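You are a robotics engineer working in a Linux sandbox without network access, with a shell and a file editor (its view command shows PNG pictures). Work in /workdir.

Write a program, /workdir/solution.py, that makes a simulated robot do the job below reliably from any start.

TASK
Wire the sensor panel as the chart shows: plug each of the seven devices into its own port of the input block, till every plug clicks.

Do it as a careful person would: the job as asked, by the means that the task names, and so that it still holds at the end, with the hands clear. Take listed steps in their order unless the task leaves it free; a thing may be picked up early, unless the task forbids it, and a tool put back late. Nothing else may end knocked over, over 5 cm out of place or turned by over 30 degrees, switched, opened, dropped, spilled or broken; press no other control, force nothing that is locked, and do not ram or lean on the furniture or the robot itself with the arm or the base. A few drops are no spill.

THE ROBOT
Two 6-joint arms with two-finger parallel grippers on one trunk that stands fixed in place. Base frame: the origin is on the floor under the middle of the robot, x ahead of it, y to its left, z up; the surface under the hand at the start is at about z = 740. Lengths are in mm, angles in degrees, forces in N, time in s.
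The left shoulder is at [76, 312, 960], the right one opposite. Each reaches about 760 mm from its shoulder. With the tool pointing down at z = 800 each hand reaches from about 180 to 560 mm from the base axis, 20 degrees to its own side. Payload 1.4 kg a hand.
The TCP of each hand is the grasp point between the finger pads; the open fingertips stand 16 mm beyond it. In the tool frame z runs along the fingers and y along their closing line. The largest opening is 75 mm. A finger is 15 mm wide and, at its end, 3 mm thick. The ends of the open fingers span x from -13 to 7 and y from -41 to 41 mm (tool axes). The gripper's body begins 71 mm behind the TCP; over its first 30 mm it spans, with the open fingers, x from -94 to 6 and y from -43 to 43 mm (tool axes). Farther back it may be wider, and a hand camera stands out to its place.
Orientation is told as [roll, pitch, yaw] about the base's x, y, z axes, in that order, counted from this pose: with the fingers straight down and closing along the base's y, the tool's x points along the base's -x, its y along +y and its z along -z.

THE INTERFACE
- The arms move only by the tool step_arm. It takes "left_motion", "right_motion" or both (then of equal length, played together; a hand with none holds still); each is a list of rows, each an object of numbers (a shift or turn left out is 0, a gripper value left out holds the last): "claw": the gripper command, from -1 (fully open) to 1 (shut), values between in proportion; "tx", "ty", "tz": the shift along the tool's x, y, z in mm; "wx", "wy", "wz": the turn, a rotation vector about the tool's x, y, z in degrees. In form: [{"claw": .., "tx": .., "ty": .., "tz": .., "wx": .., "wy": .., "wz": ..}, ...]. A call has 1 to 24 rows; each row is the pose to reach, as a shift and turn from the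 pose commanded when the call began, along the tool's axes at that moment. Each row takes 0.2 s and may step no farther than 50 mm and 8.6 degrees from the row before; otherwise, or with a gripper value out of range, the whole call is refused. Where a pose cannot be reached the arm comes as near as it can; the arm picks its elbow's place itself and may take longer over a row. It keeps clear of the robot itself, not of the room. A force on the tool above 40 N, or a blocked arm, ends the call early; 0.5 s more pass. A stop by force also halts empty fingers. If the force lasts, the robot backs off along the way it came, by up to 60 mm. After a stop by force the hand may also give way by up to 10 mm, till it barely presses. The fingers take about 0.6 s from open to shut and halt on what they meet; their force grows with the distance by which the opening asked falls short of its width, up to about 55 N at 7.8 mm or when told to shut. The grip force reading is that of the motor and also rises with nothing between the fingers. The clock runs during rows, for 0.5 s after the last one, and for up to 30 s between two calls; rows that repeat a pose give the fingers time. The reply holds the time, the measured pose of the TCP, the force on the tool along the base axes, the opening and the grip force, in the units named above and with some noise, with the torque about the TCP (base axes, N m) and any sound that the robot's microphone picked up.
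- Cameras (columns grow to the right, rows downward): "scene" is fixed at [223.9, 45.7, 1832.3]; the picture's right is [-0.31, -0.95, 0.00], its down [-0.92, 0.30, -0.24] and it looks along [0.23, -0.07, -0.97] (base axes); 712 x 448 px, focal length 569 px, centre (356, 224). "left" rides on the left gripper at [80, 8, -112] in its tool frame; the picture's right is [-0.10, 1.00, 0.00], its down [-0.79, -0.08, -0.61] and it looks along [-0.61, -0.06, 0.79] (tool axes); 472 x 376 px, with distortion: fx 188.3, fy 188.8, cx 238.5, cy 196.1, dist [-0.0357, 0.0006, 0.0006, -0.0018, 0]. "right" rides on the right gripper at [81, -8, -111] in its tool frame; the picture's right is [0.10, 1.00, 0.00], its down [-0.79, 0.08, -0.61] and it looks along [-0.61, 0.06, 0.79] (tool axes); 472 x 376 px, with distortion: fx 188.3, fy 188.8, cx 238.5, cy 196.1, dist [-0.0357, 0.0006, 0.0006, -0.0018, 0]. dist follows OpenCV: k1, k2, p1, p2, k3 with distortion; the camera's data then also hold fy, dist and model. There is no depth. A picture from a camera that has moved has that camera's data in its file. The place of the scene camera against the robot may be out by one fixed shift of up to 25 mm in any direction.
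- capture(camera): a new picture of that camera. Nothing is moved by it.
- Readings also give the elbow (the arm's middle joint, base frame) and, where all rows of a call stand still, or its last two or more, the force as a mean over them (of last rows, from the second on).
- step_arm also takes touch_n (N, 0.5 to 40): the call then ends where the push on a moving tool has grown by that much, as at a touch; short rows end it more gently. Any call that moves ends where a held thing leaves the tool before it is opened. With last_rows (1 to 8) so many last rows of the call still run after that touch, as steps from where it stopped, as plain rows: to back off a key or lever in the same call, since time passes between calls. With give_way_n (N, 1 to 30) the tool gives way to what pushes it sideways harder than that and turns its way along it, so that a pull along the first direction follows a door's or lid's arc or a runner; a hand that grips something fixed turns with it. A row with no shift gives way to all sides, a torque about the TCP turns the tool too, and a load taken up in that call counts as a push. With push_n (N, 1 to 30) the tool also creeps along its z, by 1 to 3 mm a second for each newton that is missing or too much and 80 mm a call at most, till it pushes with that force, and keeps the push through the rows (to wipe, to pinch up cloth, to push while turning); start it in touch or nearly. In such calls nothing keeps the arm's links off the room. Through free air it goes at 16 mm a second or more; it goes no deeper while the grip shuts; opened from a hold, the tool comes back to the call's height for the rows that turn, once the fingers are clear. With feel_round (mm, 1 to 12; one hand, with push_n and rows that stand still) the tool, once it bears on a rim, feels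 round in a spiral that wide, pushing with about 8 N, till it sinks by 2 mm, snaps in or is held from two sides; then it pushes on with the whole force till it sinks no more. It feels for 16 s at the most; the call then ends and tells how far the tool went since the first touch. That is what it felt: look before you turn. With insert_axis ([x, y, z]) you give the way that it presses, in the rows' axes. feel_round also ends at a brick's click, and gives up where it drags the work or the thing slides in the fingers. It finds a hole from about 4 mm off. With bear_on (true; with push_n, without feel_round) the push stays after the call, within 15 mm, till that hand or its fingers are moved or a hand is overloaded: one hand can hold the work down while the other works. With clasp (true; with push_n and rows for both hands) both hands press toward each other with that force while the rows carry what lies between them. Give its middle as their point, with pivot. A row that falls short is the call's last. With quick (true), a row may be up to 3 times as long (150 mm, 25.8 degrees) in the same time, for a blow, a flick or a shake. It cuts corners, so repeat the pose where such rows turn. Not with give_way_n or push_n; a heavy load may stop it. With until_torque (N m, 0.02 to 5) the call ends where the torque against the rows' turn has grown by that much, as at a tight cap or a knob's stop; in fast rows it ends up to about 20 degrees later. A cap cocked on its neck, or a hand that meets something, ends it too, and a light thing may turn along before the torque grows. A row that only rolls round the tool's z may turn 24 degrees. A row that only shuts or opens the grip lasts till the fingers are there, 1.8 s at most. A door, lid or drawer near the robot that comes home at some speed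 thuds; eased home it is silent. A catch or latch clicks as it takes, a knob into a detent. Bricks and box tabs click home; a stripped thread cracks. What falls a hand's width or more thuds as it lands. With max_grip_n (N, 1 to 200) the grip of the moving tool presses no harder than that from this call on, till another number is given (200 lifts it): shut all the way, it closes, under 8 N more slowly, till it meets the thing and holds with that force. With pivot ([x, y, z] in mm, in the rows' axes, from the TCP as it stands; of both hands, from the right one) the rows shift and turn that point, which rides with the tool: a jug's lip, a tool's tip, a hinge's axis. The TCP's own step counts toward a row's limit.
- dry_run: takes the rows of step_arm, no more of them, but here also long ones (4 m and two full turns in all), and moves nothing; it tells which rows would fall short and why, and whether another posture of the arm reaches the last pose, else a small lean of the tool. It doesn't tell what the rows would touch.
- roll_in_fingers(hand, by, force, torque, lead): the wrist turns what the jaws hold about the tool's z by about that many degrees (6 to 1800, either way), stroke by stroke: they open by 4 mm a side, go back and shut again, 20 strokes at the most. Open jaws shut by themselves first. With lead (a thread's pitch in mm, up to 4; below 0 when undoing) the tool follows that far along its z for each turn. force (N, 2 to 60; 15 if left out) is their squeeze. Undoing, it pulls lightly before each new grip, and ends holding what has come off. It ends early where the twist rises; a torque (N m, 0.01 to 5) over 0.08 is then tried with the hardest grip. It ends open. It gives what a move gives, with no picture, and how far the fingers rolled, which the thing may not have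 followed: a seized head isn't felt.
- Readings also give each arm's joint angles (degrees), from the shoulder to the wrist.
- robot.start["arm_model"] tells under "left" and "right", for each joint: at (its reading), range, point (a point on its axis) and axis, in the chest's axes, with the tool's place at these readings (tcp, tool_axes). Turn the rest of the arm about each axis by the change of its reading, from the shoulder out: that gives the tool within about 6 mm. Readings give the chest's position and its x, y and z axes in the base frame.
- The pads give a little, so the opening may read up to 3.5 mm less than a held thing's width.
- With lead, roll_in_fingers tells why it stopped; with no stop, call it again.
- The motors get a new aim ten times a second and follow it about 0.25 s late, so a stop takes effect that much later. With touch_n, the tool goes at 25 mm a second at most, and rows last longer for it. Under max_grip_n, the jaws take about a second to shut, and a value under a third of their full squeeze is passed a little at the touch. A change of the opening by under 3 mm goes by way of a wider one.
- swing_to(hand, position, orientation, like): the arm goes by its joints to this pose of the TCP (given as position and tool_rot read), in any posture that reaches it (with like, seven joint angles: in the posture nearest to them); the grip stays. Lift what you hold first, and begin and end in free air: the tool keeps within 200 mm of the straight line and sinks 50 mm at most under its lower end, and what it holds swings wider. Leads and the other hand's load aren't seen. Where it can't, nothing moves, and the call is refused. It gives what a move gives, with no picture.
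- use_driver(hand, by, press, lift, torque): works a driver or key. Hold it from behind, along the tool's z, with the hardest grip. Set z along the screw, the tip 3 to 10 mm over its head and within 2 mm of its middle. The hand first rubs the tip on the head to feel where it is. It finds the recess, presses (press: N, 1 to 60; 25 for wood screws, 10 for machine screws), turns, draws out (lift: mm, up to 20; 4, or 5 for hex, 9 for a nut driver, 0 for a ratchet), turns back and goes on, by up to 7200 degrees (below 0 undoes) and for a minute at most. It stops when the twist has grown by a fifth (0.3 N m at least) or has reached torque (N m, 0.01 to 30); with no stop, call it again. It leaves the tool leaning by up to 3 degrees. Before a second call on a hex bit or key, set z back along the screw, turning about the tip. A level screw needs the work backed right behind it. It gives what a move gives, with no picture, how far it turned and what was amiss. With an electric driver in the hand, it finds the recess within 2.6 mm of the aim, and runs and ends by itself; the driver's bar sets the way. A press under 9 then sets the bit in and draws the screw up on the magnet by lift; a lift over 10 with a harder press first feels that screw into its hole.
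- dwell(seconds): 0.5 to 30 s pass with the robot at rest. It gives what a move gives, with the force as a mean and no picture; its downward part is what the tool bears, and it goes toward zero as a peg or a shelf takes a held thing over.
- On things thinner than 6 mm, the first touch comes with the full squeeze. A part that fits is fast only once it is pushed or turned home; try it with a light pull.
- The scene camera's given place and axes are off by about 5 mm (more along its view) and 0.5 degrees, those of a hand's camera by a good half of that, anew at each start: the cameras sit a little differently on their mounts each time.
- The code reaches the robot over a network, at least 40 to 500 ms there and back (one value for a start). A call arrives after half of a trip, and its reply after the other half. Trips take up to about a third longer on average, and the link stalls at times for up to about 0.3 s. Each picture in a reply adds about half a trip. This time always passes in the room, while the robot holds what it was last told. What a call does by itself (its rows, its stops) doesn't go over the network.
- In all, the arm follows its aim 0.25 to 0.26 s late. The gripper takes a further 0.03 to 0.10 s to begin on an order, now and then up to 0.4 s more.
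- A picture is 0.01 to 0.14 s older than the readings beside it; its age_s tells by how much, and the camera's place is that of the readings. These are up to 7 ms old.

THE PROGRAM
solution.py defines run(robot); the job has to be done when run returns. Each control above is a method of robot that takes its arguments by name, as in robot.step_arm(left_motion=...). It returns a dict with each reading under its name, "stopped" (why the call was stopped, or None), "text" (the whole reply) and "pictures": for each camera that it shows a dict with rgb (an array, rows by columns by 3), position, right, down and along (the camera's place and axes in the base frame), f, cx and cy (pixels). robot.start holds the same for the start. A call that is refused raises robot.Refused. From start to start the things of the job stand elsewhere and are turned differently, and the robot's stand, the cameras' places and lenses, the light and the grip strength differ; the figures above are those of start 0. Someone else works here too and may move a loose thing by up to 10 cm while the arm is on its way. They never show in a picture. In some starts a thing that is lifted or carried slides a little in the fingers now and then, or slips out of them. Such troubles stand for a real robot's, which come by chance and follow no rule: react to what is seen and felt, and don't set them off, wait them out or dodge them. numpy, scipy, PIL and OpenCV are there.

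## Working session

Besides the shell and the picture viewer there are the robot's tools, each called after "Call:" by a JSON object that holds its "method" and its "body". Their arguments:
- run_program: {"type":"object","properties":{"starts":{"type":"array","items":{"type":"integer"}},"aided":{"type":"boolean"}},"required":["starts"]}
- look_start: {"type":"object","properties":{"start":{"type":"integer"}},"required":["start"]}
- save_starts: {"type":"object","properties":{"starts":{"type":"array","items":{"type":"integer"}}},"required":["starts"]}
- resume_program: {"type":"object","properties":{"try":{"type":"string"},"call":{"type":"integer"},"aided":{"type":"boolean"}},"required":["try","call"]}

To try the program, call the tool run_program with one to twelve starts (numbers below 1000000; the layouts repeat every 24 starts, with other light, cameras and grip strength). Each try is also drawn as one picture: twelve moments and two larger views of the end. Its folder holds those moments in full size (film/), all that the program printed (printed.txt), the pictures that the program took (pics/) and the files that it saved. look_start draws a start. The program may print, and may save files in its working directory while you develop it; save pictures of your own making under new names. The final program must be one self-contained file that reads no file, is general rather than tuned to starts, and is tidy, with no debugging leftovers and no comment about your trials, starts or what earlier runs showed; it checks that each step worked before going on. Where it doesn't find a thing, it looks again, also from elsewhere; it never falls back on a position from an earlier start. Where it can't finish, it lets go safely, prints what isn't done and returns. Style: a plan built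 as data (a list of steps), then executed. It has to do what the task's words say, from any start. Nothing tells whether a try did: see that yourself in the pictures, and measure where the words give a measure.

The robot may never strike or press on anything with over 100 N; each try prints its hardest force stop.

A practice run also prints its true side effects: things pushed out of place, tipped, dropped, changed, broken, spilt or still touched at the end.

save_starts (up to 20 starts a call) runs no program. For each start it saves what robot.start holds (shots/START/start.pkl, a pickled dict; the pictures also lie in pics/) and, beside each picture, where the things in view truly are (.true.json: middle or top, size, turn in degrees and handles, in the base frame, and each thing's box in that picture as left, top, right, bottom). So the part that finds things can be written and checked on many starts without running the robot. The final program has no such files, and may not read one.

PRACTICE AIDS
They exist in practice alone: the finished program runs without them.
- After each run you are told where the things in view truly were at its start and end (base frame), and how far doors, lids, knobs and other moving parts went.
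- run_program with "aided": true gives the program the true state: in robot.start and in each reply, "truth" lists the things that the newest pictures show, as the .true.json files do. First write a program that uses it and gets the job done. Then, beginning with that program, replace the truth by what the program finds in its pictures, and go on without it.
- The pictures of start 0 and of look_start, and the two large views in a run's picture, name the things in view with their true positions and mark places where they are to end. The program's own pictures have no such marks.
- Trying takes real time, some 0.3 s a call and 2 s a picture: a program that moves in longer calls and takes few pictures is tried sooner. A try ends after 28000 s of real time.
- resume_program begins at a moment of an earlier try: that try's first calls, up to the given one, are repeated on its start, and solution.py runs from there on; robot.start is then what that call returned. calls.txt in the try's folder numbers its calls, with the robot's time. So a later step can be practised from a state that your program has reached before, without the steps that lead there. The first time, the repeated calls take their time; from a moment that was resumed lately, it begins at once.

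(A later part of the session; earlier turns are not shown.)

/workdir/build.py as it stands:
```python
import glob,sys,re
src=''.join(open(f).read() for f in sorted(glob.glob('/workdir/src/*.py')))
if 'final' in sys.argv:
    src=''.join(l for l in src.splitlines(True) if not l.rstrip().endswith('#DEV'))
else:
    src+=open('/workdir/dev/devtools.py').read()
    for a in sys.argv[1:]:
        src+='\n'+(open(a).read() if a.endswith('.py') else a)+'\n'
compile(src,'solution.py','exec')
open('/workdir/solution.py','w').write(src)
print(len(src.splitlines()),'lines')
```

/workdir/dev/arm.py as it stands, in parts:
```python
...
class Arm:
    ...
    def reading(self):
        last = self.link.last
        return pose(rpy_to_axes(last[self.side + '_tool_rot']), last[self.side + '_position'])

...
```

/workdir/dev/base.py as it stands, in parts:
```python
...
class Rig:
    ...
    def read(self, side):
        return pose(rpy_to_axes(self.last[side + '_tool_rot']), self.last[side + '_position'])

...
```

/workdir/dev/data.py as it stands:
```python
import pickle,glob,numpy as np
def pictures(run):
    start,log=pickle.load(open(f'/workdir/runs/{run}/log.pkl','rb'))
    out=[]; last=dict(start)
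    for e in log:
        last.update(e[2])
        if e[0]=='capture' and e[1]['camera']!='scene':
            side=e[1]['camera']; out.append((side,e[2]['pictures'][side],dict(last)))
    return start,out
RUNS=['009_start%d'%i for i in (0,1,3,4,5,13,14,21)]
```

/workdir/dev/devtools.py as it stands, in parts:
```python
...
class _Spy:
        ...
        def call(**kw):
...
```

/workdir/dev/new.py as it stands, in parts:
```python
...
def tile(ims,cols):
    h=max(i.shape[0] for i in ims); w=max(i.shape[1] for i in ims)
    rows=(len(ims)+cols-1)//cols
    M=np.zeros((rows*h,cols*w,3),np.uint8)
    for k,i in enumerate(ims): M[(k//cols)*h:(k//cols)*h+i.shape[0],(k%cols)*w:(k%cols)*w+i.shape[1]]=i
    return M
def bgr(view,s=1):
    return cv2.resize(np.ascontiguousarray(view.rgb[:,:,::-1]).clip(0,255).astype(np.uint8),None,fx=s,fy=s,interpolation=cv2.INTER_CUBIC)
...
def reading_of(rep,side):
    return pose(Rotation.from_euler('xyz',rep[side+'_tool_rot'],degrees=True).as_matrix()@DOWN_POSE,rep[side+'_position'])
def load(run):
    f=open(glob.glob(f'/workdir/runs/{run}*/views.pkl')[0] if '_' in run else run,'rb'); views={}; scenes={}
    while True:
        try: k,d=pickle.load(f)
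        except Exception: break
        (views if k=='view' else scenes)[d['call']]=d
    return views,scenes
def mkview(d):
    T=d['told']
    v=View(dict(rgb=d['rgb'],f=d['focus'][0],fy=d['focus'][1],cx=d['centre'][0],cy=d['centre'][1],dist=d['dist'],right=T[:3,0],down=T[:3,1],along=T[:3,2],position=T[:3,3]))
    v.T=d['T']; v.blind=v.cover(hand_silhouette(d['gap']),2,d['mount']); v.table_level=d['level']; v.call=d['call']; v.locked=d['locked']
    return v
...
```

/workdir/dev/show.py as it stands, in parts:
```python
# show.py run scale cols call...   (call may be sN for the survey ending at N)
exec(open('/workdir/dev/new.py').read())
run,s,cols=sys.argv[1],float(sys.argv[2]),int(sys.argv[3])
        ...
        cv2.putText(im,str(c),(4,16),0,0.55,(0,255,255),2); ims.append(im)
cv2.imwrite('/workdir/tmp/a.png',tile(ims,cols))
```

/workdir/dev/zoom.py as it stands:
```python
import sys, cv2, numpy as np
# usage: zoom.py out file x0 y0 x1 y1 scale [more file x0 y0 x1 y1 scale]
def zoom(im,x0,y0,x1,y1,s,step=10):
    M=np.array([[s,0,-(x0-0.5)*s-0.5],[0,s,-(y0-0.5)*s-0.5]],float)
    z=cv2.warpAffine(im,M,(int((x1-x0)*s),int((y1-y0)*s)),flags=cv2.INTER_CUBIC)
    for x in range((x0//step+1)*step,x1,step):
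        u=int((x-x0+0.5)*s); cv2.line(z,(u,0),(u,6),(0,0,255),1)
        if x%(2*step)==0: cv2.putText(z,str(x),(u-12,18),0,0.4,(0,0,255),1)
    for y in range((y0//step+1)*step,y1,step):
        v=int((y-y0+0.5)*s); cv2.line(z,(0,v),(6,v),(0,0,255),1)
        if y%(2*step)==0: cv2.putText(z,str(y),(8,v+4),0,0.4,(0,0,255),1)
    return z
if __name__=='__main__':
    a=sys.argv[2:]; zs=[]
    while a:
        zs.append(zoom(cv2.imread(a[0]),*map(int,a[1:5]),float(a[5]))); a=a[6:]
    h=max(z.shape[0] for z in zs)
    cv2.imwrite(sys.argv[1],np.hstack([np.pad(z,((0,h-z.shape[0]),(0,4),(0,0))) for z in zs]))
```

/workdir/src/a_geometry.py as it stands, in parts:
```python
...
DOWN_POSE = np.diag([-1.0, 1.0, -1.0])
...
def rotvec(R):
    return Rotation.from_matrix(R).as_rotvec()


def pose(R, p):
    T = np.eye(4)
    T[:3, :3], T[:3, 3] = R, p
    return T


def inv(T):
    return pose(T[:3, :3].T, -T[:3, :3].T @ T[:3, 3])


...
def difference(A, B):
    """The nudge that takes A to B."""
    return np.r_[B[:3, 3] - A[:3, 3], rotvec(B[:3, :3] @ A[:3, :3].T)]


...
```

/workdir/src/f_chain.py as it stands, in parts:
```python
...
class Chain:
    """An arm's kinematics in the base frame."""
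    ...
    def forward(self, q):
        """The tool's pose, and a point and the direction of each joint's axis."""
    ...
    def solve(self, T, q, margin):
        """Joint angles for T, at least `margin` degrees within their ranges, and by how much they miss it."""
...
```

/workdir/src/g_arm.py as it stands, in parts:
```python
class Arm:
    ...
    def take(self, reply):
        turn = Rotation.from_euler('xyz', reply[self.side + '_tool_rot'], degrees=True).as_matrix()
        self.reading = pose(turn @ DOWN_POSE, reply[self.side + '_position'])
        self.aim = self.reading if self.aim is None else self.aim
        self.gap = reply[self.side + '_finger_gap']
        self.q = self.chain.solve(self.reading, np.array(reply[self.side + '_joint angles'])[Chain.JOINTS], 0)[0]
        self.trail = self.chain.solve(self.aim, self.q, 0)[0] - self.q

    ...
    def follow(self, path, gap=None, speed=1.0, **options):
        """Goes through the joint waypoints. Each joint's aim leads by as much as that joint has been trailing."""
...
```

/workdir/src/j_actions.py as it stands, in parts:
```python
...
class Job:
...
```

```bash
cd /workdir; f(){ sed -e "s/ *\['stops so far[^']*'\]//" -e "s/'stops so far[^']*', //" -e 's/(the readings are from.*//' $1 | grep -v -e "look " -e "route cost" -e "gap [0-9.]* *$" | cut -c1-230; }; f runs/010_start16/trace.txt | awk '/STEP plug_in ..SUPPLY/{p=1} p' | grep -v -e " grip " -e " choice " | head -90
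```

```text
#155 t383 c86 === STEP plug_in ['SUPPLY', '24 V']
#166 t408 c93 survey [(0, 'b', 0.79, ([ 119., -231.,    8.]), 99, 7), (1, 'b', 0.83, ([  78., -235.,    8.]), 95, 4)] {(0, 1): 0.94, (1, 0): 0.93}
#169 t424 c96 close [ 0.13 -0.06 -0.14] [-0.09  0.99  0.06] 0.78 0.52
#171 t426 c97 close [ 0.06 -0.01 -0.48] [-0.09  0.99  0.05] 0.73 0.27
#171 t426 c97 SETBACK SUPPLY the plug is not where it was
#183 t455 c105 survey [(0, 'b', 0.8, ([ 120., -231.,    8.]), 97, 5), (1, 'b', 0.83, ([  78., -235.,    8.]), 96, 4)] {(0, 1): 0.94, (1, 0): 0.92}
#185 t467 c107 close [ 0.21 -0.24 -0.13] [-0.09  0.99  0.05] 0.78 0.52
#187 t469 c107 close [ 0.14 -0.1  -0.42] [-0.08  1.    0.04] 0.73 0.23
#187 t469 c107 SETBACK SUPPLY the plug is not where it was
#199 t498 c117 survey [(0, 'b', 0.79, ([ 119., -231.,    8.]), 98, 6), (1, 'b', 0.82, ([  78., -235.,    8.]), 97, 7)] {(0, 1): 0.9, (1, 0): 0.93}
#201 t510 c118 close [ 0.26 -0.48 -0.26] [-0.09  0.99  0.08] 0.76 0.46
#203 t513 c119 close [ 0.21 -0.02 -0.33] [-0.08  0.99  0.06] 0.73 0.42
#205 t516 c119 settle [ 5.2 -0.6  3.1  0.1 -0.6 -0.3]
#206 t518 c119 settle [ 4.4 -1.   2.2  0.1 -0.7 -0.2]
#210 t521 c120 hold gap 14.5 slide [0.  1.3 2.3] score 0.6 tip [27.6  2.6 31.1] axis [0.86 0.04 0.52]
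#210 t521 c121 yaws [(15, 0.0), (10, 0.0), (20, 0.0), (5, 0.0), (25, 0.0), (0, 0.1)]
#211 t526 c122   call step_arm right F [-7.6, -1.0, 0.8] gap 14.5  ['right hand out of reach, approached as far as the arm can: row 6 (row 6: joint 4 at its end (1 is at the shoulder); short by 11.0 mm and 4.0 degrees)', 'stops so
#213 t531 c122 hold gap 14.5 slide [-0.8  -0.96  0.5 ] score 0.49 tip [26.9  1.9 30.6] axis [0.86 0.05 0.51]
#216 t536 c122 settle [-27.6  -5.1  -4.4  -2.2   6.8   1.1]
#217 t538 c122 settle [-27.1  -6.4  -4.3  -2.6   6.6   1.2]
#218 t539 c122 settle [-28.1  -7.3  -5.   -2.9   7.    1.2]
#218 t539 c122 before push SUPPLY yaw 10.0 ahead 0 tip [-32.9  -9.1  -3.1]
#219 t558 c123   call step_arm right F [-3.5, 2.6, 10.0] gap 14.5 {'push_n': 20, 'feel_round': 4} ['the right tool went since the first touch: [0.4, 0.0, -2.4]', 'stops so far: 1, the hardest at 40 N']
#220 t558 c123 after push tip [-20.1  -2.2 -18.1] axis [-0.    0.01 -1.  ]
#222 t561 c123 hold gap 14.5 slide [ 0.8  0.5 -1.5] score 0.47 tip [27.6  1.6 31.1] axis [0.86 0.02 0.52]
#225 t566 c123 settle [-23.6  -9.8 -20.3   2.3  -3.    2. ]
#226 t568 c123 settle [-26.5 -12.1 -21.5   1.9  -1.6   1.2]
#227 t570 c123 settle [-24.4 -11.4 -22.9   2.4  -2.5   1. ]
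#227 t570 c123 before push SUPPLY yaw 10.0 ahead 4 tip [-18.8  -8.9 -19.2]
#228 t588 c123   call step_arm right F [1.7, -1.0, 1.0] gap 14.2 {'push_n': 20, 'feel_round': 4} ['the right tool went since the first touch: [-1.7, -0.7, -1.1]', 'stopped in row 3 (right hand): the arm was blocked; the commanded 
#229 t588 c123 after push tip [-17.   -9.6 -17.3] axis [ 0.14  0.07 -0.99]
#231 t592 c124 hold gap 14.1 slide [-3.  -1.6  2.9] score 0.48 tip [25.   1.5 29.5] axis [0.85 0.07 0.51]
#234 t596 c124 settle [-11.1  -5.8 -11.7  -1.7   2.6   0.4]
#235 t598 c124 settle [-10.9  -5.8 -11.9  -1.5   2.7   0.1]
#236 t599 c124 settle [-10.5  -6.4 -11.9  -1.5   2.7   0.2]
#236 t599 c124 before push SUPPLY yaw 10.0 ahead -4 tip [-16.2  -8.   -9.4]
#237 t617 c124   call step_arm right F [-5.2, -1.7, 12.2] gap 14.5 {'push_n': 20, 'feel_round': 4} ['the right tool went since the first touch: [1.7, 0.3, -6.2]', 'stops so far: 2, the hardest at 40 N']
#238 t617 c124 after push tip [ -8.2  -3.5 -12.6] axis [ 0.11  0.07 -0.99]
#239 t619 c124   call step_arm right F [-6.0, -3.5, 5.9] gap 14.5  ['stopped in row 4 (right hand): the force on the tool passed its limit at 46 N 
#240 t619 c124 hold gap 14.5 slide [ 6.1  0.  -7.3] score 0.48 tip [30.3 -3.  32.7] axis [ 0.86 -0.05  0.51]
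#243 t626 c125 settle [ -4.4  -3.2 -11.1  -1.5   2.   -0.3]
#244 t627 c125 settle [ -4.7  -0.7 -10.8  -1.    2.    0.3]
#245 t628 c125 settle [ -3.8  -2.1 -10.5  -1.2   1.8  -0.1]
#245 t628 c125 before push SUPPLY yaw 10.0 ahead 0 tip [-5.1 -3.  -7.9]
#246 t634 c125   call step_arm right F [-2.5, -1.1, 3.6] gap 14.1 {'push_n': 20, 'feel_round': 4} ['the right tool went since the first touch: [13.5, 4.2, -10.8]', 'stopped in row 3 (right hand): it sank and bears again, or is hel
#247 t634 c125 after push tip [ 14.7   5.1 -19.7] axis [ 0.03  0.   -1.  ]
#249 t637 c125 hold gap 14.1 slide [ 0.1  0.2 -1.9] score 0.21 tip [30.3 -3.9 32.7] axis [ 0.85 -0.09  0.51]
#252 t640 c125 settle [-5.9 -2.2 -3.8 -0.6  0.9  0.5]
#253 t642 c125 settle [-5.3 -3.8 -3.6 -0.8  0.7 -0. ]
#254 t643 c125 settle [-5.3 -1.9 -3.9 -0.3  0.9  0.7]
#254 t643 c125 before push SUPPLY yaw 10.0 ahead 8 tip [ 1.8 -0.6 -1.1]
#255 t660 c125   call step_arm right F [-3.6, -2.8, 12.8] gap 14.1 {'push_n': 20, 'feel_round': 4} ['the right tool went since the first touch: [-1.9, 9.6, 0.7]', 'stops so far: 3, the hardest at 46 N']
#256 t660 c125 after push tip [  3.3  17.6 -25.7] axis [ 0.13  0.06 -0.99]
#257 t662 c125   call step_arm right F [-3.7, -3.1, 5.9] gap 14.1  ['stopped in row 3 (right hand): the force on the tool passed its limit at 52 N 
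#258 t662 c126 hold gap 14.1 slide [ 0.7  1.  -2.1] score 0.07 tip [30.8 -3.2 33. ] axis [ 0.85 -0.09  0.51]
#261 t667 c126 settle [-4.2 -1.1 -9.7 -0.9  1.8 -0.3]
#262 t668 c126 settle [-3.9 -0.6 -9.3 -0.8  1.6 -0.1]
#263 t670 c126 settle [-3.9 -0.5 -9.4 -0.7  1.6  0. ]
#263 t670 c126 before push SUPPLY yaw 10.0 ahead -8 tip [-13.   -2.4  -6.7]
#264 t690 c126   call step_arm right F [3.4, -4.4, 9.9] gap 14.1 {'push_n': 20, 'feel_round': 4} ['the right tool went since the first touch: [-1.6, -9.7, 4.5]', 'stops so far: 4, the hardest at 52 N']
#265 t690 c126 after push tip [  2.8   1.5 -21.4] axis [ 0.14  0.09 -0.99]
#266 t692 c126   call step_arm right F [-2.1, -1.2, 5.0] gap 14.1  ['stopped in row 3 (right hand): the force on the tool passed its limit at 48 N 
#266 t692 c126 SETBACK SUPPLY the plug does not click
#279 t720 c134 survey [(0, 'b', 0.8, ([ 152., -198.,    9.]), -41, -1), (1, 'b', 0.76, ([ -56., -252.,    8.]), -162, 4)] {(0, 1): 0.68, (1, 0): 0.66}
#281 t733 c136 close [ 0.68  0.2  -0.53] [ 0.76 -0.65 -0.01] 0.79 0.6
#283 t736 c137 close [ 0.65  0.26 -0.14] [ 0.77 -0.64  0.01] 0.75 0.53
#285 t740 c138 settle [ 2.7 -0.9  4.3 -0.2 -0.3  0.3]
#286 t741 c138 settle [ 2.3 -0.8  4.  -0.1 -0.3  0.2]
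#290 t745 c138 hold gap 0.0 slide [-2.4 -0.1  6.2] score 0.31 tip [23.6  3.1 30.3] axis [0.88 0.11 0.45]
#290 t745 c138 SETBACK SUPPLY the plug is not in the fingers
#292 t748 c138 === STEP plug_in ['24 V', 'SUPPLY']
#301 t768 c147 survey [(0, 'b', 0.79, ([ -49., -245.,    8.]), -164, 4), (1, 'b', 0.79, ([ 166., -259.,    9.]), -66, 10), (2, 'b', 0.31, ([ 300., -375.,    9.]), -131, 14)] {}
#301 t768 c149 SETBACK 24 V no plug can be taken
#312 t798 c158 survey [(0, 'b', 0.8, ([ -49., -245.,    8.]), -164, 3), (1, 'b', 0.78, ([ 166., -259.,    9.]), -67, 10)] {}
#312 t798 c160 SETBACK 24 V no plug can be taken
#323 t828 c168 survey [(0, 'b', 0.77, ([ -49., -245.,    8.]), -163, 4), (1, 'b', 0.79, ([ 166., -258.,    9.]), -68, 10)] {}
#323 t828 c170 SETBACK 24 V no plug can be taken
#334 t857 c176 survey [(0, 'b', 0.8, ([ -49., -245.,    8.]), -163, 3), (1, 'b', 0.77, ([ 166., -259.,    8.]), -65, 9)] {}
#334 t857 c178 SETBACK 24 V no plug can be taken
#336 t867 c178 === STEP plug_in ['BIN B', '1']
#346 t889 c185 survey [(0, 'y', 0.68, ([ 45., 259.,   8.]), -89, 4), (1, 'y', 0.76, ([-88., 230.,   7.]), -84, 2), (2, 'y', 0.76, ([-190.,  222.,    8.]), -81, 8), (3, 'y', 0.7, ([  7., 251.,   8.]), -84, 3), (4, 'y', 0.79, ([-149
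#349 t904 c187 close [-0.22  0.16  0.08] [ 0.11 -0.99  0.08] 0.83 0.72
#351 t906 c187 close [-0.  -0.2 -1. ] [ 0.11 -0.99  0.12] 0.86 0.73
#353 t909 c188 settle [-2.1 -1.7  1.3 -0.8 -0.   0.5]
#354 t910 c188 settle [-1.6 -1.3  0.9 -0.9  0.4  0.3]
#358 t914 c188 hold gap 14.2 slide [1.5 0.9 3.5] score 0.54 tip [26.5  3.  30.5] axis [0.85 0.06 0.52]
#358 t914 c188 yaws [(-15, 0.0), (-20, 0.0), (-10, 0.0), (-25, 0.0), (-5, 0.0), (-30, 0.1)]
#360 t920 c189 hold gap 14.1 slide [-1.5  1.1 -4.2] score 0.47 tip [25.3  1.7 29.7] axis [ 0.85 -0.01  0.52]
#363 t924 c189 settle [ 0.1  0.6 -1.1  0.8 -0.3  0. ]
#364 t925 c189 settle [-0.3  0.1 -1.4  0.7 -0.3 -0.1]
```

```bash
cd /workdir; cat > dev/exp8.py <<'E'
def _run(robot):
    job = Job(robot)
    arm = job.arms['left']
    def raw(aims, **o):
        rows = [dict(zip(('tx', 'ty', 'tz', 'wx', 'wy', 'wz'), np.r_[D[:3, 3], np.degrees(rotvec(D[:3, :3]))].round(3).tolist())) for D in [inv(arm.aim) @ a for a in aims]]
        r = robot.step_arm(left_motion=rows, **o); arm.aim = aims[-1]; arm.take(r)
        print([l for l in r['text'].split('\n') if 'reach' in l or 'stop' in l], r['stopped'], r['t'])
        print('  q', arm.q, np.array(r['left_joint angles']), 'aim-reading', difference(arm.reading, arm.aim) * [1, 1, 1, 57.3, 57.3, 57.3])
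    q0 = np.array([0, 30, 110, 78, 80, 40.])
    arm.follow([q0])
    F = lambda d: arm.chain.forward(q0 + [0, 0, 0, d, 0, 0])[0]
    print('through the limit and back in one call'); raw([F(d) for d in (5, 10, 15, 20, 15, 10, 5, 0, 0)])
    print('hold'); raw([arm.aim] * 2)
    print('end beyond'); raw([F(d) for d in (5, 10, 15, 20)])
    print('hold'); raw([arm.aim] * 2)
    print('back'); raw([F(d) for d in (15, 10, 5, 0, 0)])
    r = robot.swing_to(hand='left', position=arm.reading[:3, 3].tolist(), orientation=Rotation.from_matrix(arm.reading[:3, :3] @ DOWN_POSE).as_euler('xyz', degrees=True).tolist())
    arm.aim = arm.reading; arm.take(r); print(r['t'], r['stopped'], r['text'][-300:])
    print('after swing'); raw([F(d) for d in (0, -5, 0, 0)])
    print('limit test')
    for d in (8, 9, 10, 11): raw([F(d / 2), F(d)]); raw([F(d / 2), F(0)])
E
python3 build.py dev/exp8.py
```

```text
1350 lines
```

Call:
{"method": "run_program", "body": {"starts": [16]}}

```text
start 16: the program crashed; ended at 11 s after 8 calls; force stops 0; side effects: none; picture: runs/013_start16/film.png
truly, at the start (base frame, mm): green lead middle [617.0, 403.0, 743.0]; green plug middle [629.0, 307.0, 748.0], turned -3.0 degrees; green plug middle [587.0, 311.0, 748.0], turned -3.0 degrees; yellow lead middle [492.0, 379.0, 743.0]; yellow plug middle [524.0, 288.0, 748.0], turned 9.0 degrees; yellow plug middle [483.0, 283.0, 748.0], turned 9.0 degrees; yellow lead middle [397.0, 358.0, 743.0]; yellow plug middle [429.0, 267.0, 748.0], turned 9.0 degrees; yellow plug middle [388.0, 262.0, 748.0], turned 9.0 degrees; yellow lead middle [295.0, 350.0, 743.0]; yellow plug middle [327.0, 259.0, 748.0], turned 9.0 degrees; yellow plug middle [285.0, 254.0, 748.0], turned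 9.0 degrees; black lead middle [582.0, -289.0, 743.0]; black plug middle [595.0, -193.0, 748.0], turned 7.0 degrees; black plug middle [553.0, -197.0, 748.0], turned 7.0 degrees; yellow lead middle [491.0, -307.0, 743.0]
truly, at the end (base frame, mm): green lead middle [617.0, 403.0, 743.0]; green plug middle [629.0, 307.0, 748.0], turned -3.0 degrees; green plug middle [587.0, 311.0, 748.0], turned -3.0 degrees; yellow lead middle [492.0, 379.0, 743.0]; yellow plug middle [524.0, 288.0, 748.0], turned 9.0 degrees; yellow plug middle [483.0, 283.0, 748.0], turned 9.0 degrees; yellow lead middle [397.0, 358.0, 743.0]; yellow plug middle [429.0, 267.0, 748.0], turned 9.0 degrees; yellow plug middle [388.0, 262.0, 748.0], turned 9.0 degrees; yellow lead middle [295.0, 350.0, 743.0]; yellow plug middle [327.0, 259.0, 748.0], turned 9.0 degrees; yellow plug middle [285.0, 254.0, 748.0], turned 9.0 degrees; black lead middle [582.0, -289.0, 743.0]; black plug middle [595.0, -193.0, 748.0], turned 7.0 degrees; black plug middle [553.0, -197.0, 748.0], turned 7.0 degrees; yellow lead middle [491.0, -307.0, 743.0]
through the limit and back in one call
['left hand out of reach, approached as far as the arm can: row 3 (row 3: joint 4 at its end (1 is at the shoulder); short by 22.0 mm and 5.0 degrees)'] None 4.1
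  q [ -0.2  30.1 110.6  86.1  80.1  39.8] [ -0.2  30.1   0.  110.6  86.2  80.1  39.8] aim-reading [ 24.7  -1.1 -25.2   0.   -8.9   0. ]
hold
[] None 5.3
  q [ -0.2  30.1 110.7  86.1  80.1  39.8] [ -0.2  30.1   0.  110.6  86.2  80.1  39.8] aim-reading [ 24.6  -1.  -25.3   0.1  -8.8  -0. ]
end beyond
['left hand out of reach, approached as far as the arm can: row 1 (row 1: joint 4 at its end (1 is at the shoulder); short by 20.0 mm and 5.0 degrees)'] None 6.3
  q [ -0.2  30.1 110.6  86.1  80.1  39.7] [ -0.2  30.1   0.  110.6  86.2  80.1  39.8] aim-reading [-20.8  -1.   42.7   0.1  11.2   0.1]
hold
[] None 7.5
  q [ -0.2  30.1 110.6  86.1  80.1  39.7] [ -0.2  30.1   0.  110.6  86.2  80.1  39.8] aim-reading [-20.8  -1.   42.7   0.1  11.2   0.1]
back
[] None 9.3
  q [ -0.1  30.1 110.6  68.6  79.9  39.7] [  0.   30.1   0.  110.6  68.6  79.9  39.8] aim-reading [-25.   -0.2  26.3   0.2   8.8   0.1]
10.3 None orce: [0.3, -0.5, 0.4]
right_torque: [0.0, 0.02, 0.02]
right_finger_gap: 75.0
right_grasp_force: 0.1
right_joint angles: [-29.7, 6.2, 0.0, 101.0, 73.8, 90.2, -29.0]
right_elbow: [102.7, -323.8, 1219.8]
chest position: [0.2, -0.0, 959.9]
chest axes: [[1.0, 0.0, 0.0], [0.0, 1.0, 0.0], [0.0, 0.0, 1.0]]
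after swing
Traceback (most recent call last):
  File "solution.py", line 1324, in run
    _run(_Spy(robot))
    ~~~~^^^^^^^^^^^^^
  File "solution.py", line 1347, in _run
    print('after swing'); raw([F(d) for d in (0, -5, 0, 0)])
                          ~~~^^^^^^^^^^^^^^^^^^^^^^^^^^^^^^^
  File "solution.py", line 1334, in raw
    r = robot.step_arm(left_motion=rows, **o); arm.aim = aims[-1]; arm.take(r)
  File "solution.py", line 1306, in call
    r = getattr(self._robot, name)(**kw)
Refused: row 1 steps farther than a row can; nothing moved
```

```bash
cd /workdir; head -22 runs/013_start16/printed.txt | cut -c1-420
```

```text
through the limit and back in one call
['left hand out of reach, approached as far as the arm can: row 3 (row 3: joint 4 at its end (1 is at the shoulder); short by 22.0 mm and 5.0 degrees)'] None 4.1
  q [ -0.2  30.1 110.6  86.1  80.1  39.8] [ -0.2  30.1   0.  110.6  86.2  80.1  39.8] aim-reading [ 24.7  -1.1 -25.2   0.   -8.9   0. ]
hold
[] None 5.3
  q [ -0.2  30.1 110.7  86.1  80.1  39.8] [ -0.2  30.1   0.  110.6  86.2  80.1  39.8] aim-reading [ 24.6  -1.  -25.3   0.1  -8.8  -0. ]
end beyond
['left hand out of reach, approached as far as the arm can: row 1 (row 1: joint 4 at its end (1 is at the shoulder); short by 20.0 mm and 5.0 degrees)'] None 6.3
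  q [ -0.2  30.1 110.6  86.1  80.1  39.7] [ -0.2  30.1   0.  110.6  86.2  80.1  39.8] aim-reading [-20.8  -1.   42.7   0.1  11.2   0.1]
hold
[] None 7.5
  q [ -0.2  30.1 110.6  86.1  80.1  39.7] [ -0.2  30.1   0.  110.6  86.2  80.1  39.8] aim-reading [-20.8  -1.   42.7   0.1  11.2   0.1]
back
[] None 9.3
  q [ -0.1  30.1 110.6  68.6  79.9  39.7] [  0.   30.1   0.  110.6  68.6  79.9  39.8] aim-reading [-25.   -0.2  26.3   0.2   8.8   0.1]
10.3 None orce: [0.3, -0.5, 0.4]
right_torque: [0.0, 0.02, 0.02]
right_finger_gap: 75.0
right_grasp_force: 0.1
right_joint angles: [-29.7, 6.2, 0.0, 101.0, 73.8, 90.2, -29.0]
right_elbow: [102.7, -323.8, 1219.8]
chest position: [0.2, -0.0, 959.9]
```

```bash
cd /workdir; f(){ sed -e "s/ *\['stops so far[^']*'\]//" -e "s/'stops so far[^']*', //" -e 's/(the readings are from.*//' $1 | grep -v -e "look " -e "route cost" -e "gap [0-9.]* *$" | cut -c1-200; }; f runs/010_start16/trace.txt | awk '/^#363/{p=1} p' | grep -v -e " grip " -e " choice " -e close -e survey| head -40; echo; f runs/010_start5/trace.txt | grep -e push -e "out of" -e SETB -e STEP -e limit | cut -c1-170 | head -60
```

```text
#363 t924 c189 settle [ 0.1  0.6 -1.1  0.8 -0.3  0. ]
#364 t925 c189 settle [-0.3  0.1 -1.4  0.7 -0.3 -0.1]
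#365 t926 c189 settle [-0.2  0.7 -1.4  0.5 -0.2 -0.2]
#365 t926 c189 before push BIN B yaw -15.0 ahead 0 tip [-0.1  0.9  1.6]
#366 t932 c189   call step_arm left F [-4.1, 0.3, 4.7] gap 14.1 {'push_n': 20, 'feel_round': 4} ['the left tool went since the first touch: [21.4, -9.1, -17.1]', 'stopped in row 3 (left hand): it sank
#367 t932 c189 after push tip [ 37.2 -16.7 -14.8] axis [ 0.14 -0.05 -0.99]
#369 t936 c189 hold gap 14.1 slide [-0.7  0.6  1.5] score 0.44 tip [24.7  3.3 29.3] axis [0.85 0.02 0.52]
#372 t939 c189 settle [-1.1 -0.4 -0.5  0.1  0.6  0.2]
#373 t940 c189 settle [ 0.2 -1.3 -1.8 -0.1  0.2 -0.5]
#374 t941 c189 settle [ 0.4 -2.3 -1.6 -0.1  0.  -0.1]
#374 t941 c189 before push BIN B yaw -15.0 ahead 4 tip [ 4.2 -3.4  1.4]
#375 t946 c189   call step_arm left F [-1.1, 0.4, 3.3] gap 14.1 {'push_n': 20, 'feel_round': 4} ['the left tool went since the first touch: [13.6, -0.6, -7.9]', 'stopped in row 3 (left hand): it sank 
#376 t946 c189 after push tip [23.3 -2.  -6.8] axis [ 0.04 -0.   -1.  ]
#378 t948 c190 hold gap 14.1 slide [-5.9 -0.2 -7. ] score 0.4 tip [19.5 -0.3 26.2] axis [ 0.85 -0.11  0.52]
#381 t952 c190 settle [-4.3  2.2 -8.4  0.5  1.6  0.1]
#382 t953 c190 settle [-3.1  1.6 -4.8  0.3  1.2 -0. ]
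#383 t955 c190 settle [-1.6  0.8 -2.8  0.1  0.6  0.1]
#383 t955 c190 before push BIN B yaw -15.0 ahead -4 tip [-5.8  1.9  0.1]
#384 t960 c190   call step_arm left F [-3.1, 0.2, 3.6] gap 14.4 {'push_n': 20, 'feel_round': 4} ['the left tool went since the first touch: [7.4, -2.8, -4.8]', 'stopped in row 3 (left hand): it sank a
#385 t960 c190 after push tip [ 9.5 -3.1 -9.8] axis [ 0.04 -0.   -1.  ]
#387 t962 c190 hold gap 14.4 slide [ -6.6   2.1 -15.7] score 0.14 tip [12.6 -4.1 21.9] axis [ 0.79 -0.36  0.49]
#390 t966 c190 settle [-5.3 -0.2 -6.8  0.5  1.3 -0.1]
#391 t967 c190 settle [-2.8 -5.4 -0.8 -0.8  0.5 -1.4]
#392 t968 c190 settle [-4.1 -1.6 -6.6  0.3  0.9 -0.3]
#392 t968 c190 before push BIN B yaw -15.0 ahead 0 tip [-4.5 -1.5 -3.8]
#393 t986 c190   call step_arm left F [-5.2, 0.8, 11.8] gap 14.4 {'push_n': 20, 'feel_round': 4} ['the left tool went since the first touch: [3.6, -0.1, -1.7]', 'stops so far: 5, the hardest at 52 N']
#394 t986 c190 after push tip [  1.   -0.  -20.6] axis [ 0.1  -0.06 -0.99]
#395 t988 c190   call step_arm left F [-2.3, 1.3, 10.5] gap 14.4  ['stopped in row 3 (left hand): the force on the tool passed its limit at 52 N 
#396 t988 c191 hold gap 14.4 slide [ 2.3  2.  -5. ] score 0.1 tip [21.1 -1.5 27.2] axis [ 0.84 -0.19  0.52]
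#399 t994 c191 settle [-2.5 -0.1 -3.9  0.   0.9 -0.3]
#400 t995 c191 settle [-0.4  0.2 -1.8 -0.1  0.1 -0.1]
#401 t997 c191 settle [-2.3  0.3 -3.6  0.2  0.7 -0. ]
#401 t997 c191 before push BIN B yaw -15.0 ahead 8 tip [ 5.1 -1.7 -0.7]
#402 t1016 c191   call step_arm left F [-6.3, -1.4, 15.5] gap 14.4 {'push_n': 20, 'feel_round': 4} ['the left tool went since the first touch: [-4.7, 3.2, -1.2]', 'stops so far: 6, the hardest at 52 N
#403 t1016 c191 after push tip [  3.5   1.7 -19.6] axis [ 0.08 -0.04 -1.  ]
#404 t1017 c191   call step_arm left F [-6.0, 2.5, 9.3] gap 14.5  ['stopped in row 3 (left hand): the force on the tool passed its limit at 79 N 
#405 t1017 c191 hold gap 14.5 slide [ 1.8  1.8 -5.5] score 0.13 tip [20.7 -1.9 26.9] axis [ 0.83 -0.2   0.51]
#408 t1024 c192 settle [ 2.1 -0.2 -6.2  0.7  1.4 -0. ]
#409 t1025 c192 settle [ 2.5  0.7 -6.2  0.6  1.3  0.2]
#410 t1026 c192 settle [ 2.1  0.3 -6.   0.6  1.3  0.1]

#0 t0 c1 === STEP rest ['left']
#0 t0 c1 === STEP rest ['right']
#0 t0 c1 === STEP find_panel ['left']
#9 t13 c3 === STEP rest ['left']
#10 t17 c3 === STEP find_panel ['right']
#19 t29 c5 === STEP rest ['right']
#20 t33 c5 === STEP plug_in ['NETWORK', 'NET']
#32 t69 c17 SETBACK NETWORK the plug is not where it was
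#51 t118 c30 SETBACK NETWORK the fingers do not get down beside the plug
#81 t183 c46 before push NETWORK yaw -35.0 ahead 0 tip [ 0.4 -1.2  4.5]
#82 t195 c46   call step_arm left F [-3.1, 1.1, 6.2] gap 13.9 {'push_n': 20, 'feel_round': 4} ['the left tool went since the first touch: [15.0, 1.9, -24.0]']
#83 t195 c46 after push tip [ 30.2  -3.5 -28.8] axis [ 0.09 -0.02 -1.  ]
#86 t199 c47   call step_arm left F [1.1, -0.2, 2.3] gap 13.9  ['stopped in row 3 (left hand): the force on the tool passed its limit at 40 N 
#90 t203 c47 before push NETWORK yaw -35.0 ahead 4 tip [ 4.2 -2.3  2. ]
#91 t216 c47   call step_arm left F [-2.4, 1.1, 7.7] gap 13.9 {'push_n': 20, 'feel_round': 4}
#92 t216 c47 after push tip [ 26.5  -9.3 -28.8] axis [ 0.06 -0.02 -1.  ]
#93 t217 c47   call step_arm left F [1.9, -1.5, 2.5] gap 13.9  ['stopped in row 3 (left hand): the force on the tool passed its limit at 40 N 
#99 t223 c47 before push NETWORK yaw -35.0 ahead -4 tip [-7.4  1.7  0. ]
#100 t235 c47   call step_arm left F [-5.3, 2.2, 8.3] gap 13.9 {'push_n': 20, 'feel_round': 4} ['the left tool went since the first touch: [9.6, 0.3, -21.5]', 'stops so f
#101 t235 c48 after push tip [ 26.1  -2.9 -25.9] axis [ 0.12 -0.01 -0.99]
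#102 t236 c48   call step_arm left F [-1.0, 0.7, 1.8] gap 13.9  ['stopped in row 2 (left hand): the force on the tool passed its limit at 40 N 
#108 t242 c48 before push NETWORK yaw -35.0 ahead 0 tip [-1.9  1.2  0.6]
#109 t264 c48   call step_arm left F [1.4, -1.2, 5.4] gap 13.9 {'push_n': 20, 'feel_round': 4} ['the left tool went since the first touch: [2.4, -1.9, -1.5]', 'stops so f
#110 t264 c48 after push tip [ 27.   -6.5 -26.9] axis [ 0.13 -0.02 -0.99]
#111 t266 c48   call step_arm left F [-0.7, -1.1, 2.5] gap 13.9  ['stopped in row 3 (left hand): the force on the tool passed its limit at 47 N 
#117 t272 c49 before push NETWORK yaw -35.0 ahead 8 tip [ 7.5 -3.2  4.1]
#118 t294 c49   call step_arm left F [-4.1, 2.9, 6.1] gap 13.9 {'push_n': 20, 'feel_round': 4} ['the left tool went since the first touch: [1.5, -4.1, -1.2]', 'stops so f
#119 t294 c49 after push tip [ 26.1 -12.2 -27.8] axis [ 0.08 -0.02 -1.  ]
#120 t296 c49   call step_arm left F [-0.7, -0.1, 2.3] gap 13.9  ['stopped in row 3 (left hand): the force on the tool passed its limit at 40 N 
#126 t301 c49 before push NETWORK yaw -35.0 ahead -8 tip [-8.   3.   1.9]
#127 t314 c49   call step_arm left F [-0.4, -0.3, 4.3] gap 13.9 {'push_n': 20, 'feel_round': 4} ['the left tool went since the first touch: [8.3, 7.1, -18.8]', 'stops so 
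#128 t314 c50 after push tip [ 24.5   5.3 -23.8] axis [ 0.13 -0.01 -0.99]
#129 t315 c50   call step_arm left F [-0.8, 0.0, 2.8] gap 13.9  ['stopped in row 3 (left hand): the force on the tool passed its limit at 40 N 
#129 t315 c50 SETBACK NETWORK the plug does not click
#141 t362 c80 SETBACK NETWORK no plug can be taken
#143 t371 c80 === STEP plug_in ['NET', 'NETWORK']
#152 t389 c90 SETBACK NET no plug can be taken
#165 t430 c100 SETBACK NET the plug is not where it was
#177 t462 c114 SETBACK NET no plug can be taken
#191 t511 c128 SETBACK NET the plug is not where it was
#193 t514 c128 === STEP plug_in ['SUPPLY', '24 V']
#209 t562 c145 SETBACK SUPPLY the plug is not where it was
#240 t631 c164 before push SUPPLY yaw 15.0 ahead 0 tip [-0.2 -2.5  2.2]
#241 t649 c164   call step_arm right F [4.8, 3.7, 5.8] gap 14.4 {'push_n': 20, 'feel_round': 4} ['the right tool went since the first touch: [1.2, -0.4, -6.2]', 'stops so
#242 t649 c164 after push tip [10.5 -0.9 -9.4] axis [ 0.19  0.07 -0.98]
#243 t650 c164   call step_arm right F [-4.4, -1.3, 3.1] gap 14.4  ['stopped in row 4 (right hand): the force on the tool passed its limit at 47 N 
#249 t658 c164 before push SUPPLY yaw 15.0 ahead 4 tip [ 3.1 -2.5 -2.2]
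#250 t670 c164   call step_arm right F [-3.2, -0.5, 9.4] gap 14.5 {'push_n': 20, 'feel_round': 4} ['the right tool went since the first touch: [17.6, 7.0, -15.5]', 'stops
#251 t670 c164 after push tip [ 28.5   5.9 -20.9] axis [ 0.01  0.   -1.  ]
#258 t678 c165 before push SUPPLY yaw 15.0 ahead -4 tip [ 25.5   5.  -23.7]
#259 t697 c165   call step_arm right F [0.3, 0.0, 1.5] gap 14.5 {'push_n': 20, 'feel_round': 4} ['the right tool went since the first touch: [-7.2, -2.0, -1.7]', 'stopped
#260 t697 c165 after push tip [ 20.2   5.1 -23.1] axis [ 0.04  0.06 -1.  ]
#267 t704 c165 before push SUPPLY yaw 15.0 ahead 0 tip [-4.4 -2.1 -1.9]
#268 t724 c165   call step_arm right F [1.9, 1.2, 5.2] gap 14.5 {'push_n': 20, 'feel_round': 4} ['the right tool went since the first touch: [4.1, 1.1, 1.5]', 'stops so f
#269 t724 c165 after push tip [ 19.4   7.4 -21.2] axis [ 0.13  0.04 -0.99]
#270 t726 c165   call step_arm right F [-2.3, -0.5, 3.6] gap 14.5  ['stopped in row 3 (right hand): the force on the tool passed its limit at 47 N 
#276 t732 c166 before push SUPPLY yaw 15.0 ahead 8 tip [3.8 3.2 0.1]
#277 t753 c166   call step_arm right F [2.3, 2.1, 5.2] gap 14.4 {'push_n': 20, 'feel_round': 4} ['the right tool went since the first touch: [-3.4, -5.2, -0.2]', 'stops s
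#278 t753 c166 after push tip [ 21.4   3.2 -21.7] axis [ 0.12  0.07 -0.99]
#279 t754 c166   call step_arm right F [-1.9, -1.1, 3.6] gap 14.4  ['stopped in row 4 (right hand): the force on the tool passed its limit at 44 N 
```

```bash
cd /workdir; cat > dev/crop.py <<'E'
# crop.py run scale cols x0 y0 x1 y1 call...
exec(open('/workdir/dev/new.py').read())
run,s,cols=sys.argv[1],float(sys.argv[2]),int(sys.argv[3]); x0,y0,x1,y1=map(int,sys.argv[4:8])
views,scenes=load(run); ims=[]
for a in sys.argv[8:]:
    v=mkview(views[int(a)]); im=bgr(v,s)[int(y0*s):int(y1*s),int(x0*s):int(x1*s)].copy()
    if im.mean()<80: im=np.clip(im*(80/im.mean()),0,255).astype(np.uint8)
    cv2.putText(im,a,(4,16),0,0.55,(0,255,255),2); ims.append(im)
cv2.imwrite('/workdir/tmp/a.png',tile(ims,cols))
E
python3 dev/crop.py 010_start16 3 3 160 80 320 220 354 358 360 362 367 371 2>&1 | tail -1; python3 - <<'E'
exec(open('/workdir/dev/new.py').read())
v,s=load('010_start16'); print([k for k in v if 345<k<380])
E
```

```text
KeyError: 354
[346, 349, 351, 355, 358, 360, 362, 367, 369, 371, 376, 378]
```

```bash
cd /workdir; python3 dev/crop.py 010_start16 3 3 160 80 320 220 355 358 360 362 367 371
```

```text
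(no output)
```

View /workdir/tmp/a.png

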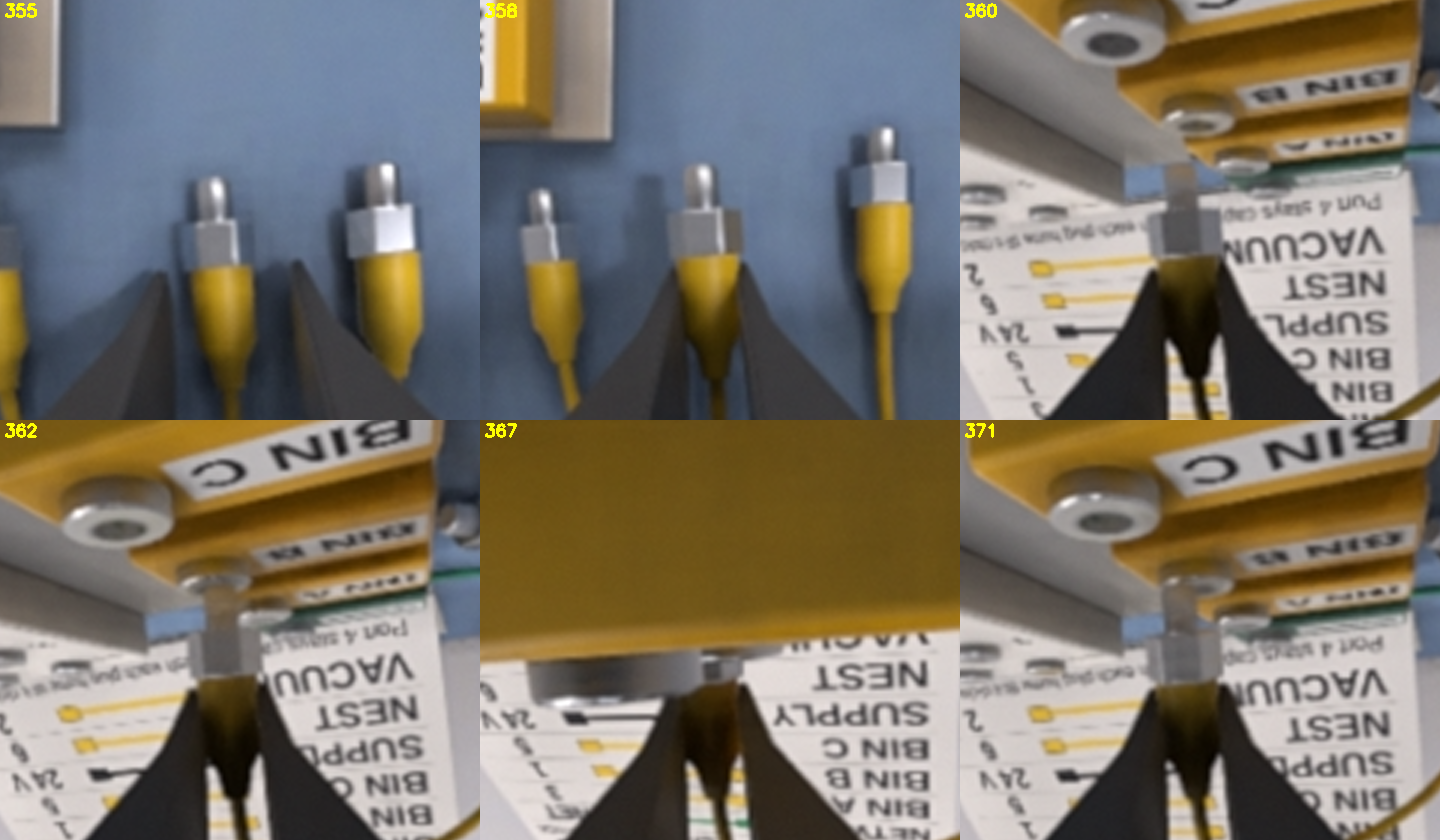

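```bash
cd /workdir; cat > tmp/t.py <<'E'
exec(open('/workdir/dev/new.py').read())
for r in ['007_start16','009_start0','009_start3','009_start13']:
  st,log=pickle.load(open(f'/workdir/runs/{r}/log.pkl','rb'))
  for side in ('left','right'):
    ch=Chain(st,side); aim=reading_of(st,side); X=[];Y=[]
    for e in log:
        if e[0]!='step_arm' or side+'_motion' not in e[1]: continue
        if e[2]['stopped'] or 'out of reach' in e[2]['text']: break
        w=e[1][side+'_motion'][-1]
        aim=aim@pose(Rotation.from_rotvec([w.get(k,0) for k in('wx','wy','wz')],degrees=True).as_matrix(),[w.get(k,0) for k in('tx','ty','tz')])
        R=reading_of(e[2],side); q=ch.solve(R,np.array(e[2][side+'_joint angles'])[Chain.JOINTS],0)[0]
        tr=ch.solve(aim,q,0)[0]-q
        F,P,A=ch.forward(q); J=np.vstack([np.cross(A,F[:3,3]-P).T/1000,A.T])
        X.append(np.radians(tr)); Y.append(J.T@np.r_[e[2][side+'_ft_force'],e[2][side+'_torque']])
    X=np.array(X);Y=np.array(Y)
    if len(X)>5:
        f=[np.polyfit(X[:,j],Y[:,j],1) for j in range(6)]
        print(r,side,len(X),np.array([a[0] for a in f]),'res',np.array([np.std(Y[:,j]-np.polyval(f[j],X[:,j])) for j in range(6)]))
E
python3 tmp/t.py
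```

```text
007_start16 left 17 [ -51.22  -21.34 -112.2    34.71    0.12   -3.28] res [0.72 1.37 0.87 1.24 0.29 0.27]
009_start0 left 11 [  22.5    25.39 -114.53   84.59  -12.42   -0.78] res [0.73 0.31 0.82 1.25 0.17 0.29]
009_start0 right 11 [  16.88   24.55 -142.42   58.85  -13.5    -1.72] res [0.74 0.48 0.91 1.65 0.23 0.3 ]
009_start3 left 11 [   5.77   33.01 -117.02   65.66   -7.4     0.19] res [0.84 0.32 1.55 1.55 0.22 0.28]
009_start3 right 11 [  71.17   30.12 -148.8    75.41  -15.03   -3.47] res [0.74 0.44 1.11 1.56 0.12 0.28]
009_start13 left 11 [   9.3    32.26 -119.39   86.95  -10.82    0.29] res [0.82 0.5  1.6  1.42 0.22 0.29]
009_start13 right 11 [  38.35   29.34 -115.89   63.48  -11.15   -0.12] res [0.7  0.4  1.25 1.43 0.16 0.27]
```

```bash
cd /workdir; cat > tmp/t.py <<'E'
exec(open('/workdir/dev/new.py').read())
st,log=pickle.load(open(f'/workdir/runs/008_start16/log.pkl','rb'))
st=pickle.load(open(f'/workdir/runs/007_start16/log.pkl','rb'))[0]
side='left'; ch=Chain(st,side); aim=None
for e in log:
    if e[0]!='step_arm' or side+'_motion' not in e[1]: continue
    R=reading_of(e[2],side)
    if e[2]['stopped']: aim=R; continue
    if aim is None: continue
    w=e[1][side+'_motion'][-1]
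    aim=aim@pose(Rotation.from_rotvec([w.get(k,0) for k in('wx','wy','wz')],degrees=True).as_matrix(),[w.get(k,0) for k in('tx','ty','tz')])
    q=ch.solve(R,np.array(e[2][side+'_joint angles'])[Chain.JOINTS],0)[0]
    tr=ch.solve(aim,q,0)[0]-q
    F,P,A=ch.forward(q); J=np.vstack([np.cross(A,F[:3,3]-P).T/1000,A.T])
    tau=J.T@np.r_[e[2][side+'_ft_force'],e[2][side+'_torque']]
    print(e[2][side+'_ft_force'],e[2][side+'_torque'],'trail',tr,'tau',tau,'k',-tau/np.radians(tr))
print(P-F[:3,3])
E
python3 tmp/t.py
```

```text
[0.2, 0.4, -6.1] [-0.04, -0.19, 0.09] trail [ 0.09 -1.4   0.1   1.73  0.2   0.22] tau [-0.31  2.65  1.67  1.1   0.11 -0.02] k [  205.02   107.99 -1000.26   -36.3    -31.63     6.54]
[2.4, -2.1, -9.4] [-0.09, -0.23, 0.04] trail [ 0.07 -2.09  0.5   1.23  0.18  0.37] tau [ 0.25  3.63  1.48  1.27 -0.23  0.06] k [-215.2    99.61 -168.6   -59.39   72.68   -9.58]
[5.1, -3.5, -11.2] [-0.13, -0.27, 0.01] trail [ 0.13 -2.69  0.77  0.76  0.59  0.33] tau [ 0.2   3.96  0.92  1.12 -0.31  0.09] k [-86.14  84.35 -68.14 -83.79  30.4  -15.44]
[7.7, -3.4, -13.7] [-0.12, -0.31, -0.02] trail [ 0.18 -3.32  0.94  0.51  0.78  0.29] tau [-0.45  4.78  0.94  1.21 -0.16  0.01] k [ 142.64   82.49  -57.53 -134.45   11.92   -2.21]
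[9.7, -5.3, -16.6] [-0.17, -0.25, -0.05] trail [ 0.38 -3.93  1.03  0.31  1.53  0.26] tau [-0.13  5.74  0.91  1.28 -0.38  0.1 ] k [  19.02   83.65  -51.07 -236.3    14.17  -21.16]
[11.9, -5.9, -19.7] [-0.22, -0.3, -0.05] trail [ 0.31 -4.76  1.    0.86  1.56  0.26] tau [-0.43  6.79  1.08  1.37 -0.35  0.11] k [ 79.32  81.77 -61.79 -91.71  12.85 -23.29]
[14.3, -7.2, -20.9] [-0.24, -0.23, -0.09] trail [ 0.34 -5.57  1.07  1.18  1.67  0.4 ] tau [-0.44  7.01  0.55  1.08 -0.44  0.14] k [ 74.12  72.15 -29.54 -52.49  15.08 -20.03]
[16.3, -8.0, -23.8] [-0.18, -0.29, -0.13] trail [ 0.49 -6.17  0.97  1.55  2.07  0.3 ] tau [-0.55  8.05  0.76  1.12 -0.41  0.04] k [ 64.07  74.76 -44.59 -41.38  11.32  -8.18]
[[-412.9   244.5   100.2 ]
 [-396.23  233.45  141.1 ]
 [-284.17  158.89  368.22]
 [-165.61   80.12  160.  ]
 [ -95.86   33.75  155.85]
 [ -84.28   34.14  104.11]]
```

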